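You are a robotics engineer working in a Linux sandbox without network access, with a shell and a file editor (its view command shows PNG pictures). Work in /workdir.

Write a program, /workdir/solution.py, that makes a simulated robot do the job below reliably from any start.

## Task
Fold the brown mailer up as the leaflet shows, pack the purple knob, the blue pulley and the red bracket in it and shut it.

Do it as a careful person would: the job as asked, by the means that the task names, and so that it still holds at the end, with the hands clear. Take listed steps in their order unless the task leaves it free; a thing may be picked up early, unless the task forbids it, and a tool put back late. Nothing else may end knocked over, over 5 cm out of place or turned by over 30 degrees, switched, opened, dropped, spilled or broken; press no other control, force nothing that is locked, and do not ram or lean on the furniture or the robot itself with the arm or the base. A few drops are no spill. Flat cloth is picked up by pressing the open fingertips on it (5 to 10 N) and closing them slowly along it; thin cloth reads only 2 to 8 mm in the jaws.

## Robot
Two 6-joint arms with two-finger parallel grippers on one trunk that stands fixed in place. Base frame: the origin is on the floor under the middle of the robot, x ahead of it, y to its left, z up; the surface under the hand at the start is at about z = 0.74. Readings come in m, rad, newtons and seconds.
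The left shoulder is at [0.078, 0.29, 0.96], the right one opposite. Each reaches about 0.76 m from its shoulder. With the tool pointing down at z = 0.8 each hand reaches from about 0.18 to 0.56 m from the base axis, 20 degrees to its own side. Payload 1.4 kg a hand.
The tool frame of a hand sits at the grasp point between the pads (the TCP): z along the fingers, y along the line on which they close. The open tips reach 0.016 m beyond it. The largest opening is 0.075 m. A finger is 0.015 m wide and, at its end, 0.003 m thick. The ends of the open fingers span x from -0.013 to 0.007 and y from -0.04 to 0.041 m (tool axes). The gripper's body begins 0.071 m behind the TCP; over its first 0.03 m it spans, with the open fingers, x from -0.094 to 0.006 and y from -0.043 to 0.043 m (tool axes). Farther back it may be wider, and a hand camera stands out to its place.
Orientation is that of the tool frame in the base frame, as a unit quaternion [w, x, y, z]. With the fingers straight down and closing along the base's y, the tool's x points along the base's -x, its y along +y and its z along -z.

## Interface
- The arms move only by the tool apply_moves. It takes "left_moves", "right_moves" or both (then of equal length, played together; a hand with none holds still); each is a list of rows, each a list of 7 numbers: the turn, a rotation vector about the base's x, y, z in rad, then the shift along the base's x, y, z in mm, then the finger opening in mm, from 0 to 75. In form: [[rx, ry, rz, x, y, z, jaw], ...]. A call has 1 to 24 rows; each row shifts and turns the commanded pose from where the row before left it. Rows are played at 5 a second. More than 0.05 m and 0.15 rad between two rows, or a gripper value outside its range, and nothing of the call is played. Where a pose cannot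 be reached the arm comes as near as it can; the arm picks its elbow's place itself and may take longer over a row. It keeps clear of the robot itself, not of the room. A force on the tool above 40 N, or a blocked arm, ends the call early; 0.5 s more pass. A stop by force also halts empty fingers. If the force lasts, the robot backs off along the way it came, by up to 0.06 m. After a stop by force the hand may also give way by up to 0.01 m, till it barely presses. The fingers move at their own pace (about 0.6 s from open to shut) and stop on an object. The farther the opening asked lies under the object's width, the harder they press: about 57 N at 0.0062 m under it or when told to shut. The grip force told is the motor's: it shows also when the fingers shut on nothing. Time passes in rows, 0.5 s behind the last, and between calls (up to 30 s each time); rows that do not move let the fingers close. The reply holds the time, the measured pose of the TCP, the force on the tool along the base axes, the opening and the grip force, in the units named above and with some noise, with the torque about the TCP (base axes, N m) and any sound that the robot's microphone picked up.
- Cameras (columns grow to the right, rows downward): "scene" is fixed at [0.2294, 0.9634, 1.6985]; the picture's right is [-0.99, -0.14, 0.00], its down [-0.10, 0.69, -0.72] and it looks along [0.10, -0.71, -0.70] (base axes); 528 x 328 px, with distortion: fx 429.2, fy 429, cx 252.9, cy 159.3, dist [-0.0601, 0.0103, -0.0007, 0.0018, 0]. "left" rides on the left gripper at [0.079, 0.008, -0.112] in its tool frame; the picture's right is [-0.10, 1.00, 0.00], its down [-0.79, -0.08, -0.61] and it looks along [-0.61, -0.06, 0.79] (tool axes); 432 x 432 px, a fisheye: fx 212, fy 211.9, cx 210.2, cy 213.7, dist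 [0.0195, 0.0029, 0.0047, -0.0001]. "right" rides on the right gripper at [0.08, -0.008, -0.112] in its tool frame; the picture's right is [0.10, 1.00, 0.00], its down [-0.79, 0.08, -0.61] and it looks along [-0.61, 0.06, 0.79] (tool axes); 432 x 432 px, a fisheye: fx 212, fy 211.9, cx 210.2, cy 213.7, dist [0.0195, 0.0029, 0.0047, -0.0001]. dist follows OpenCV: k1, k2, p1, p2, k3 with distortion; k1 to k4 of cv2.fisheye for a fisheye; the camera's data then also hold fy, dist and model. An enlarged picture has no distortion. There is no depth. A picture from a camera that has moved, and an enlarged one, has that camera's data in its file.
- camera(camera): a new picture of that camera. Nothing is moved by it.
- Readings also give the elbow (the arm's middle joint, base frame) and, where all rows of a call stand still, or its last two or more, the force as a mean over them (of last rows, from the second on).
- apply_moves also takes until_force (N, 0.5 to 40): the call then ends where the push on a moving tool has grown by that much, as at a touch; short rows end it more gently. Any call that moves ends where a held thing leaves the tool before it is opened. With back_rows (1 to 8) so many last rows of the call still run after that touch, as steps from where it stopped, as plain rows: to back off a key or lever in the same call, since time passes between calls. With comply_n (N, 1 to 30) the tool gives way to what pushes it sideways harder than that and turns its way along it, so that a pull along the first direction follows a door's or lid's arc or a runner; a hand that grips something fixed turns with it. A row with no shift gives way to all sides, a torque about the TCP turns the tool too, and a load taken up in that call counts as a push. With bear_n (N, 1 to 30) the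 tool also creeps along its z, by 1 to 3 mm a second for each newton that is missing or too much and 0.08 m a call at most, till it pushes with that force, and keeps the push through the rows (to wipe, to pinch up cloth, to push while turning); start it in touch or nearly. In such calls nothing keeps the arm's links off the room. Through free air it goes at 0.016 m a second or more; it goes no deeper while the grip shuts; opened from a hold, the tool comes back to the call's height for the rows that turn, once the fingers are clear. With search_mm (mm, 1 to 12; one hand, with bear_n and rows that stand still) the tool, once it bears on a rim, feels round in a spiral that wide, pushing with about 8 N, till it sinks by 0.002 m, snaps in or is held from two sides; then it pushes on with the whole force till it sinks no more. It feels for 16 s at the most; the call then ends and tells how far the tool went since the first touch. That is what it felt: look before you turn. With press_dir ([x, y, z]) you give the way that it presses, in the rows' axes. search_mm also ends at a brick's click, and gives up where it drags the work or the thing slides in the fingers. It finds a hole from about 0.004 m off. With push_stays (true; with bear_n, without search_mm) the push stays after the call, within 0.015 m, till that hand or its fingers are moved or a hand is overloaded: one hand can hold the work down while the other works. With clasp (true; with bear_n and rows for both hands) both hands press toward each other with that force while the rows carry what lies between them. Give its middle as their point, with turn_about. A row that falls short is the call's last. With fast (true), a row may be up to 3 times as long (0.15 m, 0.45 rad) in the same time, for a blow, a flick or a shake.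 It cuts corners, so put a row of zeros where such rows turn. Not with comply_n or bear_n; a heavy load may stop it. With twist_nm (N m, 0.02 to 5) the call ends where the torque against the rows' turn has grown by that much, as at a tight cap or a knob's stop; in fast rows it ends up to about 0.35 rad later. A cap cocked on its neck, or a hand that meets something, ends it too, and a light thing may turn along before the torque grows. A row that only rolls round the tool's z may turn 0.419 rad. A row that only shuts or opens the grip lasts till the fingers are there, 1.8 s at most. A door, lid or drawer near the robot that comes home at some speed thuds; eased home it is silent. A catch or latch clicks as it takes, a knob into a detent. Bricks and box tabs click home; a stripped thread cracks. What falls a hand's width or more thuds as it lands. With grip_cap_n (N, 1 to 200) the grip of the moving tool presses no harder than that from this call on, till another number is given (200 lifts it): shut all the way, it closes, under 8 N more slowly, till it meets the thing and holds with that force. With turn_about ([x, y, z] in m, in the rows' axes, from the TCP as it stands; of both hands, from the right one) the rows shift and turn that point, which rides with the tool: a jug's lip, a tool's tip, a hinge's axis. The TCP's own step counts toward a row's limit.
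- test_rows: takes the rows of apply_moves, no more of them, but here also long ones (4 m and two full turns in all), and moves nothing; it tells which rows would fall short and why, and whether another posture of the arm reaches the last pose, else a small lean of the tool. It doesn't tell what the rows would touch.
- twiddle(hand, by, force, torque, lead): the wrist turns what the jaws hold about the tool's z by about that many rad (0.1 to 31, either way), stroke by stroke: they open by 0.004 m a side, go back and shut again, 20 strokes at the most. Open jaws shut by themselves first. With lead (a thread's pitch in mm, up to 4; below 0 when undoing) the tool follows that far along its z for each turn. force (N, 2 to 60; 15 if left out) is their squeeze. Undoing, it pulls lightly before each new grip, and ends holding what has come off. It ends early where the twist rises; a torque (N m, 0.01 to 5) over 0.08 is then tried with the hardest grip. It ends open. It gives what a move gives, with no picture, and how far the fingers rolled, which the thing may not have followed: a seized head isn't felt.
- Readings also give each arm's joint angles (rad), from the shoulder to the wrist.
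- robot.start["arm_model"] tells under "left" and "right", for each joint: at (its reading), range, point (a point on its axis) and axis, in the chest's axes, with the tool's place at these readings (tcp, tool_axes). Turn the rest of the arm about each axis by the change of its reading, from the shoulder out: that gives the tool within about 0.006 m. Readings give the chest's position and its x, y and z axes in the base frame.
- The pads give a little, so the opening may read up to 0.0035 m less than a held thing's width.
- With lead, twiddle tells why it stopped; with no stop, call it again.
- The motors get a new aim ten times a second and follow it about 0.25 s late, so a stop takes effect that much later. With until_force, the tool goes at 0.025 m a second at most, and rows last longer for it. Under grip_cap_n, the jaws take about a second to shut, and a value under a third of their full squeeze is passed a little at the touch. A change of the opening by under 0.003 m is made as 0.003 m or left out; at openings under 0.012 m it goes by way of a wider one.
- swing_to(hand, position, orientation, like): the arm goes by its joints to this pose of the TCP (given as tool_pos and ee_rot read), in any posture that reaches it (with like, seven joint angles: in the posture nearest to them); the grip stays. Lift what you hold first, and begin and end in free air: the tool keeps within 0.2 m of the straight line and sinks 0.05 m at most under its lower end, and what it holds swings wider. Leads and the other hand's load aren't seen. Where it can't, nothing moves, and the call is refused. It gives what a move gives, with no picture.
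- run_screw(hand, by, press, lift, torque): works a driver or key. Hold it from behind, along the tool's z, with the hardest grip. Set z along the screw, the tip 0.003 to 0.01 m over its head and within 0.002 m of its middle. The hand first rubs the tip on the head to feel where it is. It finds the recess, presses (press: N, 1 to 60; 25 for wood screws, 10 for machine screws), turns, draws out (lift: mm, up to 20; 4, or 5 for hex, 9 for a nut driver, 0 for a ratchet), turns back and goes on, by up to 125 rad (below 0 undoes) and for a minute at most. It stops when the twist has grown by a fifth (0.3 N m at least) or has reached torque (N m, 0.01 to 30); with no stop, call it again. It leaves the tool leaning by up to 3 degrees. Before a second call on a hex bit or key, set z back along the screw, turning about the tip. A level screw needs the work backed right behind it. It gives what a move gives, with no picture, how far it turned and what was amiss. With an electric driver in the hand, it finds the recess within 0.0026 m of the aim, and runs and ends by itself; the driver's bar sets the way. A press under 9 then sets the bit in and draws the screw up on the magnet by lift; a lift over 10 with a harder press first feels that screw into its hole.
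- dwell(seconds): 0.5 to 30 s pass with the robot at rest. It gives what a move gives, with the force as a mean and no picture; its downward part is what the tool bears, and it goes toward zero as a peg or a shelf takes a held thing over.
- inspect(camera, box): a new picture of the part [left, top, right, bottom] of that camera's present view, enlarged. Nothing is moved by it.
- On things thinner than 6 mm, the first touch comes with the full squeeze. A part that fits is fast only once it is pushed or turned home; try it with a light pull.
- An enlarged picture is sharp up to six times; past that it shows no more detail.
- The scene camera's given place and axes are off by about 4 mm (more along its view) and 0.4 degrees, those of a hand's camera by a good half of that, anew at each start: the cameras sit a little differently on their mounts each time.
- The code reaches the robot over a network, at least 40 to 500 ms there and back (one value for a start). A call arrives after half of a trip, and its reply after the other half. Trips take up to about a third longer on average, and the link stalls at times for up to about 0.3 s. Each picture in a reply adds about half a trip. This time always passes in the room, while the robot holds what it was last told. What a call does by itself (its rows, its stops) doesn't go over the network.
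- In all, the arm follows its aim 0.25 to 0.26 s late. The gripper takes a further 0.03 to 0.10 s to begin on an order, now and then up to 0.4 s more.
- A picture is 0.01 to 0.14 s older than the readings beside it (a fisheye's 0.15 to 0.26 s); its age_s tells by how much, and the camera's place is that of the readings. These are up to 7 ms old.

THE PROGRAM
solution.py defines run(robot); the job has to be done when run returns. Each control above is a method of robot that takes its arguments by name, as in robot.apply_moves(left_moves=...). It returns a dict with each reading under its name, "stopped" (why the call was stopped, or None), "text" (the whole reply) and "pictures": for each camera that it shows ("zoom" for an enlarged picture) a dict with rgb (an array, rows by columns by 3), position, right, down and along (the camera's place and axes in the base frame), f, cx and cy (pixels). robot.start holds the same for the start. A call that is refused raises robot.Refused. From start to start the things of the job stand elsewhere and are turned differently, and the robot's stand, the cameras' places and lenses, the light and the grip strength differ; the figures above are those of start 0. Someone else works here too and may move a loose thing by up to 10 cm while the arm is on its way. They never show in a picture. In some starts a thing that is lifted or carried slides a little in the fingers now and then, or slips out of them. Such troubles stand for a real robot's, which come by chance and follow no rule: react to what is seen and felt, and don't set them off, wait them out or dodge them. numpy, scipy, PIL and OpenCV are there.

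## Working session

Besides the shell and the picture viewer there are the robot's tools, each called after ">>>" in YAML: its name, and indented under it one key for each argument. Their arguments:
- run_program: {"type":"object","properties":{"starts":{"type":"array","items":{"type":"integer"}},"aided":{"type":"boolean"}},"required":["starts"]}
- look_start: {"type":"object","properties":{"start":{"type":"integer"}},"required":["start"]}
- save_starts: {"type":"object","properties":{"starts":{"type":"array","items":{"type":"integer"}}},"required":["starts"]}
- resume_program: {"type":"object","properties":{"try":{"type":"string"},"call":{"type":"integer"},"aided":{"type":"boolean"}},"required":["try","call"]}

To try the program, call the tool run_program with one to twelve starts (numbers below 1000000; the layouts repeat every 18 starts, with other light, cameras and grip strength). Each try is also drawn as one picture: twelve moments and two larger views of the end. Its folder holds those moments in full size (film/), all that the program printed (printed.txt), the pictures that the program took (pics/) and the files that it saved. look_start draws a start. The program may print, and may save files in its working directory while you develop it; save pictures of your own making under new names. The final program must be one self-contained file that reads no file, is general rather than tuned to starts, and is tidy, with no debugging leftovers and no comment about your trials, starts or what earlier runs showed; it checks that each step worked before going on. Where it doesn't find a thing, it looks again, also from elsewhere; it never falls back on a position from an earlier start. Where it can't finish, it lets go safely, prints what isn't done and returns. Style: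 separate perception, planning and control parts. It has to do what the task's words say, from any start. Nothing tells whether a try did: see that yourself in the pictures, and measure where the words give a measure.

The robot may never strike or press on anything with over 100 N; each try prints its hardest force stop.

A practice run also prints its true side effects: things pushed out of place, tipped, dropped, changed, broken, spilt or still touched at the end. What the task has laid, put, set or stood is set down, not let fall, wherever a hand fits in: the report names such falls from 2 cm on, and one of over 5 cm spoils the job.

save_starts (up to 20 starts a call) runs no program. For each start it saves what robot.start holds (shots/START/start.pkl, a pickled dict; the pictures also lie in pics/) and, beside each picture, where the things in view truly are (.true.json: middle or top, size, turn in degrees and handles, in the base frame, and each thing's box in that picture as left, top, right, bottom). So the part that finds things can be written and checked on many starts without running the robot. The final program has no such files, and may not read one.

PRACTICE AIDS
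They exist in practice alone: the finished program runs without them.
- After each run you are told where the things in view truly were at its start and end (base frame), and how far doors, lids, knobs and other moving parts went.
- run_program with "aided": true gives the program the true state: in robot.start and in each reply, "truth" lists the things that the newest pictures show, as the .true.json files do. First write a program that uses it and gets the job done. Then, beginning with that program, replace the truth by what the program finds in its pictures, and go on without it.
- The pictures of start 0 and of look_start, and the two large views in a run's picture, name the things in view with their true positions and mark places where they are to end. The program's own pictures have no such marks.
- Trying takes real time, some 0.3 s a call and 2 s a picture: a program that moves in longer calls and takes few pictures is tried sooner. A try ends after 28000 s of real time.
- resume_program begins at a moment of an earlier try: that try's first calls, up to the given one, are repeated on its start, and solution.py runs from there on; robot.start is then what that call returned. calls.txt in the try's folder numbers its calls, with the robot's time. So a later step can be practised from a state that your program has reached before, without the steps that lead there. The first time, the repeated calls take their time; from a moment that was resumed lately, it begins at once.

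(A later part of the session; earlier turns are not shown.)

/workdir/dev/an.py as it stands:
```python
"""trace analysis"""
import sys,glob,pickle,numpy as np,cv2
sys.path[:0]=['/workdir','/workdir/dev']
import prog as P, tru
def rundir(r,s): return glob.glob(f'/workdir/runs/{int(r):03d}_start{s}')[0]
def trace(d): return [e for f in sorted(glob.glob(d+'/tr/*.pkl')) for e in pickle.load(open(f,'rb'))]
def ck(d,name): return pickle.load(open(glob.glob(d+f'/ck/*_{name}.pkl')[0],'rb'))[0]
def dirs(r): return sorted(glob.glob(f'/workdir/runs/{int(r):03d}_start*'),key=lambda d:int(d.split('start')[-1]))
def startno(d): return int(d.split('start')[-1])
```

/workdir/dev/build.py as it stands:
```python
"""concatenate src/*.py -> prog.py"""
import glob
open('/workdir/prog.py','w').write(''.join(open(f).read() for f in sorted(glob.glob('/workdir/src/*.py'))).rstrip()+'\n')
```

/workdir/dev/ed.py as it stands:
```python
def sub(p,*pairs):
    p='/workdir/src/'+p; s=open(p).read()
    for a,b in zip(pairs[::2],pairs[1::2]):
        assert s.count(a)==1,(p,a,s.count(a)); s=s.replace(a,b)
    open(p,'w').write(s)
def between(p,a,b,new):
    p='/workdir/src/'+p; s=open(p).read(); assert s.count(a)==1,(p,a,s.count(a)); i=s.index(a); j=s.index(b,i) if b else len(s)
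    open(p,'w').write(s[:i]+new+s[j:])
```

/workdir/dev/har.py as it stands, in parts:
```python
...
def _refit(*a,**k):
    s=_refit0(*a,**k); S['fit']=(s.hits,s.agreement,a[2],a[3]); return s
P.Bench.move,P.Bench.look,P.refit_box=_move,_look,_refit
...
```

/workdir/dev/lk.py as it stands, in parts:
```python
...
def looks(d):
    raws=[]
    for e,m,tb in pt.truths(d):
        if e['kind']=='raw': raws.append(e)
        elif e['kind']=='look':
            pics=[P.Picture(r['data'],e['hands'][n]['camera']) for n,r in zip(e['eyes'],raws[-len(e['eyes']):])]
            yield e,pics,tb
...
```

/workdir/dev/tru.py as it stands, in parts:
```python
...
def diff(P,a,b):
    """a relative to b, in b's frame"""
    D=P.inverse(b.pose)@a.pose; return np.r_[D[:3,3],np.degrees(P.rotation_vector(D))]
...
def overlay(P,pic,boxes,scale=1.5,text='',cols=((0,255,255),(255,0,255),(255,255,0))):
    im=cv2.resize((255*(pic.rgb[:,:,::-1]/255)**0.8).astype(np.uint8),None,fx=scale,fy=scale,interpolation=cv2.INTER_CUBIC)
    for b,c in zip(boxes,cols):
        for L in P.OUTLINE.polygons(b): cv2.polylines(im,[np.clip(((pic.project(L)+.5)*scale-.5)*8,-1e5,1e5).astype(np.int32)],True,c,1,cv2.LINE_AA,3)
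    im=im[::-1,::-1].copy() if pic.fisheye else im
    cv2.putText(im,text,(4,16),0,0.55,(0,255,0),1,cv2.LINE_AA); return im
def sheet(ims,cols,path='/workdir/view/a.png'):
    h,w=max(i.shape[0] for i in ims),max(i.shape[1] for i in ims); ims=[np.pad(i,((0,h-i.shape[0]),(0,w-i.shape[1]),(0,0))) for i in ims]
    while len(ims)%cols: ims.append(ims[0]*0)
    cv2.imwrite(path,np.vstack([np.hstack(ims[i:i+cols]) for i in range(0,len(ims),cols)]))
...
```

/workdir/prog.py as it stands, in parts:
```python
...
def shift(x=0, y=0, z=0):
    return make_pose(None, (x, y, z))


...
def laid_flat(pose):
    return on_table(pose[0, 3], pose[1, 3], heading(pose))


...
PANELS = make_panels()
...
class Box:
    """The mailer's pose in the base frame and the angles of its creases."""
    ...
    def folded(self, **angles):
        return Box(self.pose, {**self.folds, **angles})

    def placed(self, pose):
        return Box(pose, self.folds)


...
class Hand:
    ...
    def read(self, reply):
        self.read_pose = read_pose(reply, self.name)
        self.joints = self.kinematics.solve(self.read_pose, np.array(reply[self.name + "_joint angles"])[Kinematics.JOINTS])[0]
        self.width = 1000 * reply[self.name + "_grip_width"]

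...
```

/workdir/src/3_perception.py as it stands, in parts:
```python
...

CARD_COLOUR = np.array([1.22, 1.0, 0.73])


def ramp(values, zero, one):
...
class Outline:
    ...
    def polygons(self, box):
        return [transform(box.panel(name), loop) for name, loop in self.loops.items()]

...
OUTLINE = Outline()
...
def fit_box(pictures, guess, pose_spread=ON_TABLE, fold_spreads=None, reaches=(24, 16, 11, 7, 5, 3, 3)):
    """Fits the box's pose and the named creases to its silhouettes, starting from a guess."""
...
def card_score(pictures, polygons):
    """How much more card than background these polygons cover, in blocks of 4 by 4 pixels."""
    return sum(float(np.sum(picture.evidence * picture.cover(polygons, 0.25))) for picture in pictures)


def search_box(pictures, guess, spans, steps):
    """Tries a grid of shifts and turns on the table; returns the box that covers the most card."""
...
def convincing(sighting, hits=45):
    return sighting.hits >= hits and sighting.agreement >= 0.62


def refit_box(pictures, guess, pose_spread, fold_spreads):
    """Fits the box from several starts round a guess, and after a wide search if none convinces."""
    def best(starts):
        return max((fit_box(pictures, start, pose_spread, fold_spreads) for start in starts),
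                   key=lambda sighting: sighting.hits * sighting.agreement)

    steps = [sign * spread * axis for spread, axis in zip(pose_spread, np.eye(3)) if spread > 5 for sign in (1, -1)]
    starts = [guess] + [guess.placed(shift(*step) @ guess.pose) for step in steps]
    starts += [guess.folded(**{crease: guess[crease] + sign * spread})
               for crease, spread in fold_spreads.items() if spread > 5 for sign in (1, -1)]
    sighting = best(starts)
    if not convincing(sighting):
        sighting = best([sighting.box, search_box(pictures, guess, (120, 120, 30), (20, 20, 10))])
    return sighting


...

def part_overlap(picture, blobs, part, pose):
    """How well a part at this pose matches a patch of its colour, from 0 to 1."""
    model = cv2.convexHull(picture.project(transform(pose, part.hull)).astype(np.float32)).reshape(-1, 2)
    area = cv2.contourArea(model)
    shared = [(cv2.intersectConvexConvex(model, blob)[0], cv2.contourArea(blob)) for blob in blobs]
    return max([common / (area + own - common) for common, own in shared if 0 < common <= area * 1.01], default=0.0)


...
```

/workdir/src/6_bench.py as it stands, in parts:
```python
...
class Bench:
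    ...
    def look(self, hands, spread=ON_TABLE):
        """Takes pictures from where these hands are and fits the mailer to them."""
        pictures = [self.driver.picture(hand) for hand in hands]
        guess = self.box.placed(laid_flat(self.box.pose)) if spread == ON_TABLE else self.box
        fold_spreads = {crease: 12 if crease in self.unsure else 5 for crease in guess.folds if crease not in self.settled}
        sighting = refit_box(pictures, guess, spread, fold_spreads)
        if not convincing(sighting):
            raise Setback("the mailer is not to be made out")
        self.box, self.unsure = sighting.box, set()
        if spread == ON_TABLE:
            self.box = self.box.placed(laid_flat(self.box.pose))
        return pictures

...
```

```bash
cd /workdir && python3 - <<'EOF'
import sys; sys.path.insert(0,'dev')
from ed import *
between('3_perception.py',"def refit_box(","def part_overlap(",'''def scan_folds(pictures, box, creases):
    """Swings one crease after another through its range, and keeps the angles that plainly cover more card."""
    def score(option):
        return card_score(pictures, OUTLINE.polygons(option))

    for _ in range(3):
        before = box
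        for crease in creases:
            best = max((box.folded(**{crease: angle}) for angle in range(-30, 151, 10)), key=score)
            if score(best) > score(box) + PLAINLY_MORE * len(pictures):
                box = best
        if box is before:
            break
    return box


def refit_box(pictures, guess, pose_spread, creases, unsure):
    """Fits the box round a guess from several starts; the unsure creases may have any angle."""
    fold_spreads = {crease: 12 if crease in unsure else 5 for crease in creases}

    def best(starts):
        return max((fit_box(pictures, start, pose_spread, fold_spreads) for start in starts),
                   key=lambda sighting: sighting.hits * sighting.agreement)

    steps = [sign * spread * axis for spread, axis in zip(pose_spread, np.eye(3)) if spread > 5 for sign in (1, -1)]
    starts = [guess] + [guess.placed(shift(*step) @ guess.pose) for step in steps]
    starts += [guess.folded(**{crease: guess[crease] + angle}) for crease in unsure for angle in (12, -12)]
    sighting = best(starts + [scan_folds(pictures, guess, unsure)])
    if not convincing(sighting):
        sighting = best([sighting.box, search_box(pictures, guess, (120, 120, 30), (20, 20, 10))])
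    scanned = scan_folds(pictures, sighting.box, unsure)
    return sighting if scanned is sighting.box else best([scanned])


''')
sub('3_perception.py',"CARD_COLOUR = np.array([1.22, 1.0, 0.73])\n","CARD_COLOUR = np.array([1.22, 1.0, 0.73])\nPLAINLY_MORE = 8\n")
sub('6_bench.py',"""        fold_spreads = {crease: 12 if crease in self.unsure else 5 for crease in guess.folds if crease not in self.settled}
        sighting = refit_box(pictures, guess, spread, fold_spreads)
""","""        creases = [crease for crease in PANELS if crease in guess.folds and crease not in self.settled]
        sighting = refit_box(pictures, guess, spread, creases, [crease for crease in creases if crease in self.unsure])
""")
s=open('dev/har.py').read()
s=s.replace("S['fit']=(s.hits,s.agreement,a[2],a[3])","S['fit']=(s.hits,s.agreement,a[2],{k:12 if k in a[4] else 5 for k in a[3]})")
open('dev/har.py','w').write(s)
EOF
python3 dev/build.py; cat > dev/relook.py <<'EOF'
"""refit recorded looks with the present code: relook.py RUN:START ... ; prints those that miss a crease by >T"""
import sys,os,time; sys.path.insert(0,'/workdir/dev')
import an,tru,pt,lk,numpy as np; P=an.P
from multiprocessing import Pool
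T=float(os.environ.get('T',12))
def one(a):
    r,s=map(int,a.split(':')); out=[]; n=0; t0=time.time()
    for e,pics,tb in lk.looks(an.rundir(r,s)):
        if not e['fit'] or tb is None: continue
        g=P.Box(*e['guess']); sp,fs=e['fit'][2:]; n+=1
        if sp==P.ON_TABLE: g=g.placed(P.laid_flat(g.pose))
        cr=[k for k in P.PANELS if k in fs]; un=[k for k in cr if fs[k]>5 or os.environ.get('ALL')]
        S=P.refit_box(pics,g,sp,cr,un); old=P.Box(*e['box'])
        bad=[f"{pt.SHORT[k]} true{tb[k]:.0f} new{S.box[k]:.0f} old{old[k]:.0f}" for k in cr if max(abs(tb[k]-S.box[k]),abs(tb[k]-old[k]))>T]
        if bad or not P.convincing(S): out.append(f"{a}:{e['call']} {e['tag']} d[{tru.fmt(tru.diff(P,tb,S.box))}] {S.hits} {S.agreement:.2f} "+'; '.join(bad))
    return out,n,time.time()-t0
if __name__=='__main__':
    R=Pool(2).map(one,sys.argv[1:])
    for o,n,t in R:
        for l in o: print(l)
    print('looks',sum(r[1] for r in R),'s/look',sum(r[2] for r in R)/sum(r[1] for r in R))
EOF
python3 dev/relook.py 64:17 64:0 64:12 64:10 63:9 63:13 63:17 63:0 63:12
```

```text
64:17:200 fold_second:1743 d[-3,7,1,0,0,-1] 173 0.97 beR true100 new78 old78
64:17:351 bend_flaps:1954 d[-5,7,0,0,0,0] 212 0.92 w true24 new94 old94
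64:17:357 shut:1959 d[-6,8,1,0,0,0] 453 0.94 w true22 new94 old94
64:17:374 shut:1981 d[-5,7,0,0,0,0] 355 0.91 i true84 new104 old104; w true-3 new94 old94
64:0:204 recover:2053 d[26,-18,-1,0,0,0] 232 0.63 F true53 new88 old88; t true22 new74 old74; i true64 new105 old105; w true53 new14 old14
64:0:207 fold_first:1714 d[25,-16,0,0,0,0] 113 0.60 F true53 new86 old88; t true22 new74 old74; i true64 new105 old105; w true53 new14 old14
64:0:213 recover:2053 d[27,-7,0,0,0,0] 204 0.62 F true53 new83 old83; t true22 new74 old74; i true64 new105 old105; w true53 new14 old14
64:12:189 recover:2053 d[35,-4,-3,0,0,-1] 261 0.64 F true53 new85 old85; be true89 new73 old73; t true26 new78 old78; i true70 new108 old108; w true57 new16 old16
64:12:192 fold_first:1714 d[35,0,0,0,0,0] 148 0.63 F true53 new84 old84; be true89 new73 old73; t true26 new78 old78; i true70 new108 old108; w true57 new16 old16
64:12:202 recover:2053 d[34,-5,-2,0,0,0] 310 0.70 F true53 new82 old82; be true89 new73 old73; t true26 new77 old77; i true68 new108 old108; w true57 new16 old16
63:9:144 fold_first:1707 d[0,11,0,0,0,0] 152 0.94 fe true94 new85 old73
63:9:163 fold_first:1717 d[0,11,0,0,0,0] 158 0.91 fe true94 new73 old73
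63:9:195 recover:2037 d[7,11,0,0,0,-1] 215 0.77 F true53 new65 old70; o true43 new86 old69; t true43 new98 old80; i true60 new114 old128
63:9:198 fold_first:1698 d[9,11,0,0,0,-1] 127 0.80 F true53 new63 old67; o true43 new69 old69; t true43 new80 old80; i true60 new128 old128
63:9:219 fold_first:1707 d[0,13,0,0,0,0] 149 0.87 o true52 new69 old69; t true37 new76 old78; i true54 new123 old126
63:9:238 fold_first:1717 d[-1,9,0,0,0,0] 171 0.86 t true38 new4 old75; i true54 new123 old123; w true6 new-30 old8
63:9:258 recover:2037 d[26,9,0,0,0,-1] 175 0.57 F true54 new82 old83; B true73 new71 old87; be true83 new7 old90; o true14 new12 old90
63:13:120 fold_front:1560 d[-2,6,0,-1,-1,0] 95 0.66 L true-7 new3 old5; w true-2 new16 old16
63:13:123 fork_front:1588 d[-2,4,-1,0,-1,-1] 99 0.73 L true-7 new5 old5; w true-2 new15 old16
63:13:153 fold_first:1707 d[-2,4,0,0,0,1] 148 0.86 be true-42 new-37 old85
63:13:172 fold_first:1717 d[-1,5,1,0,0,0] 131 0.92 be true-38 new-33 old85
63:13:204 recover:2037 d[0,4,0,0,0,0] 257 0.82 F true53 new58 old79; L true-7 new-2 old6; be true-42 new-38 old90; fe true87 new54 old90; o true44 new42 old90; t true42 new66 old75; i true67 new101 old105; w true59 new15 old14
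63:13:207 fold_first:1698 d[27,-1,0,0,0,0] 95 0.53 F true53 new88 old79; L true-7 new5 old6; be true-42 new-31 old90; o true44 new84 old90; t true42 new83 old75; i true67 new125 old105; w true59 new13 old14
63:13:213 recover:2037 d[12,-15,0,1,0,0] 140 0.52 F true53 new69 old79; L true-7 new3 old6; be true-42 new90 old90; o true44 new85 old90; t true42 new73 old75; i true67 new105 old105; w true59 new12 old14
63:17:129 fold_first:1707 d[-4,8,0,0,0,0] 133 0.85 fe true87 new73 old85
63:17:148 fold_first:1717 d[-4,8,0,0,0,0] 139 0.94 be true79 new97 old85
63:17:180 recover:2037 d[-7,7,1,0,0,0] 405 0.92 i true106 new118 old106
63:17:204 fold_first:1707 d[-5,-2,0,0,0,-1] 161 0.81 o true52 new95 old94; t true53 new71 old71; i true61 new106 old106
63:17:223 fold_first:1717 d[-4,7,0,0,0,0] 161 0.89 t true52 new70 old70; i true58 new106 old106
63:17:243 recover:2037 d[22,7,-1,0,0,1] 177 0.55 F true53 new92 old92; be true80 new-12 old90; fe true87 new42 old90; o true19 new13 old90; t true55 new76 old75; i true61 new105 old105
63:0:187 fold_first:1698 d[-1,-6,0,0,0,0] 134 0.92 o true89 new46 old71; t true98 new23 old90
63:0:197 recover:2037 d[-7,-5,1,0,-1,0] 132 0.52 F true46 new83 old80; o true46 new72 old71; t true50 new90 old90; i true24 new60 old60
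looks 101 s/look 0.5929152092131058
```

```bash
cd /workdir && python3 - <<'EOF'
import sys; sys.path.insert(0,'/workdir/dev')
import an,tru,pt,lk,numpy as np; P=an.P
ims=[]
for r,s,cs in ((64,17,(351,374)),(64,0,(204,))):
  for e,pics,tb in lk.looks(an.rundir(r,s)):
    if e['call'] in cs:
        b=P.Box(*e['box']); print(e['fit'][3].get('wing'),[round(P.card_score(pics,P.OUTLINE.polygons(b.folded(wing=a)))) for a in range(-30,151,10)])
        for p in pics: ims.append(tru.overlay(P,p,[b],2,str(e['call']))[400:864,150:750])
tru.sheet(ims,3)
EOF
```

```text
12 [443, 458, 469, 496, 515, 548, 550, 546, 546, 546, 546, 546, 546, 546, 546, 545, 545, 546, 546]
5 [1007, 1019, 1025, 1030, 1026, 1026, 1026, 1026, 1026, 1026, 1026, 1026, 1026, 1026, 1026, 1026, 1026, 1026, 1026]
5 [2387, 2387, 2388, 2381, 2375, 2368, 2357, 2344, 2321, 2319, 2321, 2322, 2325, 2330, 2335, 2341, 2348, 2346, 2344]
```

View /workdir/view/a.png

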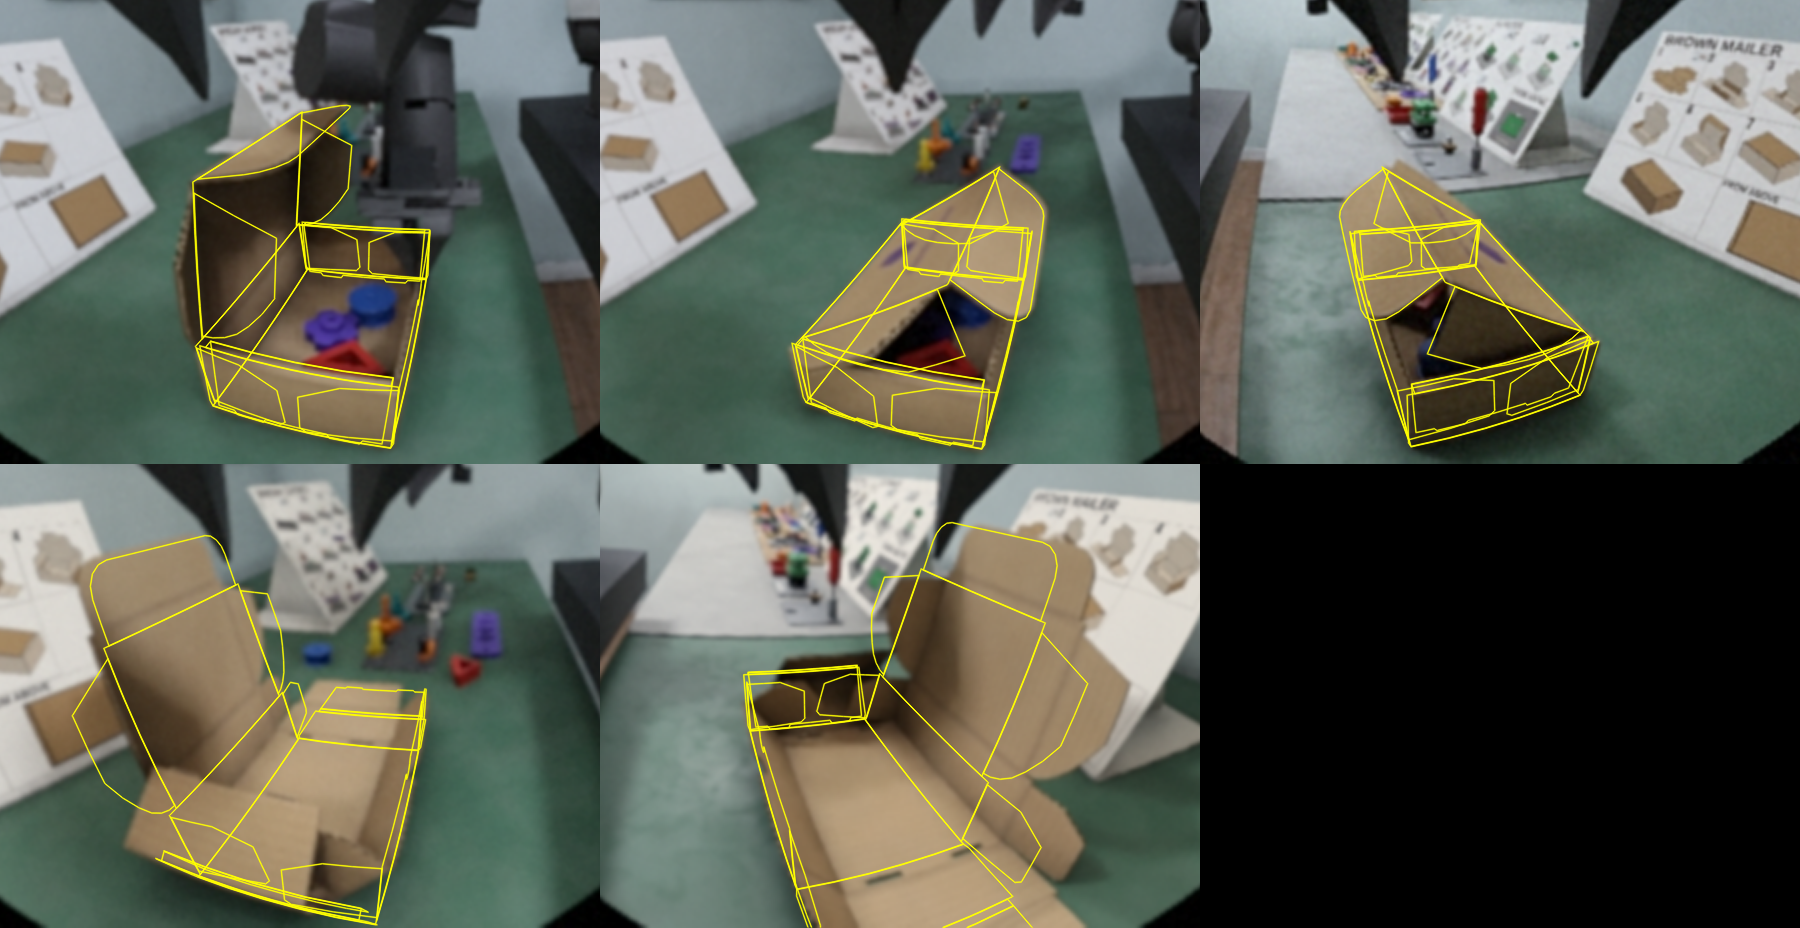

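```bash
cd /workdir && ALL=1 python3 dev/relook.py 64:0 64:12 63:9 63:13 63:17 63:0 | cut -c1-250
```

```text
64:0:129 fork_front:1600 d[-7,-5,4,0,0,-1] 92 0.72 L true-1 new54 old-3; w true0 new150 old2
64:0:161 fold_first:1723 d[-1,-4,1,0,0,0] 179 0.90 w true7 new-19 old6
64:0:204 recover:2053 d[-1,-5,1,0,0,0] 261 0.86 F true53 new55 old88; t true22 new74 old74; i true64 new105 old105; w true53 new28 old14
64:0:207 fold_first:1714 d[-2,-6,0,0,0,0] 137 0.85 F true53 new54 old88; t true22 new-19 old74; i true64 new103 old105; w true53 new19 old14
64:0:213 recover:2053 d[5,-6,0,0,0,0] 209 0.79 F true53 new59 old83; t true22 new73 old74; i true64 new105 old105; w true53 new19 old14
64:12:114 fork_front:1600 d[6,0,5,0,0,-1] 93 0.72 L true-1 new52 old-4; w true-1 new132 old1
64:12:189 recover:2053 d[6,1,0,-1,-1,0] 335 0.86 F true53 new52 old85; be true89 new90 old73; t true26 new63 old78; i true70 new105 old108; w true57 new69 old16
64:12:192 fold_first:1714 d[10,4,1,0,0,0] 211 0.89 F true53 new56 old84; be true89 new73 old73; t true26 new79 old78; i true70 new109 old108; w true57 new60 old16
64:12:202 recover:2053 d[12,5,0,0,0,0] 286 0.82 F true53 new58 old82; be true89 new66 old73; t true26 new80 old77; i true68 new113 old108; w true57 new46 old16
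63:9:111 fold_front:1560 d[3,11,0,0,-1,0] 127 0.68 w true1 new140 old4
63:9:114 fork_front:1588 d[3,10,1,1,-2,0] 76 0.73 B true72 new91 old72; L true-1 new16 old-0; w true1 new134 old3
63:9:144 fold_first:1707 d[0,11,0,0,0,0] 152 0.94 fe true94 new85 old73
63:9:163 fold_first:1717 d[0,11,0,0,0,0] 158 0.91 fe true94 new73 old73
63:9:195 recover:2037 d[0,10,1,0,0,0] 268 0.86 F true53 new55 old70; be true80 new11 old90; fe true90 new52 old91; o true43 new42 old69; t true43 new72 old80; i true60 new105 old128
63:9:198 fold_first:1698 d[1,10,1,0,0,0] 181 0.94 F true53 new54 old67; o true43 new44 old69; t true43 new6 old80; i true60 new125 old128
63:9:219 fold_first:1707 d[0,1,0,0,0,0] 209 0.90 fe true94 new82 old85; o true52 new59 old69; t true37 new69 old78; i true54 new117 old126
63:9:238 fold_first:1717 d[-1,9,0,0,0,0] 171 0.86 t true38 new4 old75; i true54 new123 old123; w true6 new-30 old8
63:9:258 recover:2037 d[-1,9,1,0,0,0] 295 0.93 F true54 new54 old83; B true73 new72 old87; o true14 new13 old90
63:13:120 fold_front:1560 d[-3,6,0,-1,-1,0] 86 0.59 L true-7 new11 old5; w true-2 new27 old16
63:13:123 fork_front:1588 d[-6,0,2,-2,-1,-2] 75 0.68 B true79 new92 old70; L true-7 new6 old5; w true-2 new120 old16
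63:13:153 fold_first:1707 d[-2,5,0,0,0,0] 140 0.85 be true-42 new-36 old85; w true3 new-29 old14
63:13:172 fold_first:1717 d[-1,5,1,0,0,0] 131 0.92 be true-38 new-33 old85
63:13:204 recover:2037 d[-1,4,0,0,0,0] 296 0.86 F true53 new56 old79; L true-7 new-5 old6; be true-42 new-35 old90; o true44 new42 old90; t true42 new68 old75; i true67 new102 old105; w true59 new53 old14
63:13:207 fold_first:1698 d[-2,3,0,0,0,0] 180 0.90 F true53 new56 old79; L true-7 new-5 old6; be true-42 new-37 old90; fe true87 new50 old90; o true44 new43 old90; t true42 new74 old75; i true67 new105 old105; w true59 new50 old14
63:13:213 recover:2037 d[0,4,0,0,0,0] 269 0.88 F true53 new56 old79; L true-7 new-6 old6; be true-42 new-35 old90; o true44 new43 old90; t true42 new71 old75; i true67 new104 old105; w true59 new84 old14
63:17:96 fold_front:1560 d[6,13,-4,0,-2,-1] 111 0.78 w true1 new-19 old7
63:17:99 fork_front:1588 d[4,19,-1,0,-2,2] 67 0.63 B true74 new103 old71; w true1 new140 old7
63:17:129 fold_first:1707 d[-4,8,0,0,0,0] 134 0.86 fe true87 new73 old85
63:17:148 fold_first:1717 d[-4,8,0,0,0,0] 139 0.94 be true79 new97 old85
63:17:183 fold_first:1698 d[-7,7,1,0,0,0] 242 0.95 i true106 new118 old106
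63:17:204 fold_first:1707 d[-5,-2,0,0,0,0] 173 0.83 o true52 new95 old94; t true53 new83 old71; i true61 new106 old106
63:17:223 fold_first:1717 d[-4,7,0,0,0,0] 161 0.89 t true52 new70 old70; i true58 new106 old106
63:17:243 recover:2037 d[18,9,-1,0,0,-1] 214 0.73 F true53 new80 old92; B true86 new74 old89; be true80 new-9 old90; o true19 new11 old90; t true55 new73 old75; i true61 new105 old105
63:0:125 fork_front:1588 d[-10,-5,5,0,1,-1] 85 0.74 B true72 new59 old71; L true-1 new57 old0; w true0 new-29 old9
63:0:138 fold_first:1698 d[1,-9,0,0,0,0] 115 0.82 w true5 new-23 old9
63:0:155 fold_first:1707 d[0,-4,1,0,-1,1] 148 0.90 w true5 new-19 old9
63:0:187 fold_first:1698 d[-2,-24,0,0,0,0] 134 0.81 o true89 new62 old71; w true12 new-33 old13
63:0:197 recover:2037 d[0,-5,1,0,0,0] 217 0.90 F true46 new48 old80; o true46 new60 old71; t true50 new3 old90; i true24 new64 old60
looks 71 s/look 0.9754191284448328
```

```bash
cd /workdir && ls && wc -l src/*.py
```

```text
__pycache__
dev
pics
prog.py
runs
shots
solution.py
src
start0
view
   132 src/1_geometry.py
   263 src/2_models.py
   331 src/3_perception.py
   227 src/4_control.py
   349 src/5_planning.py
   173 src/6_bench.py
   549 src/7_steps.py
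    93 src/9_job.py
  2117 total
```

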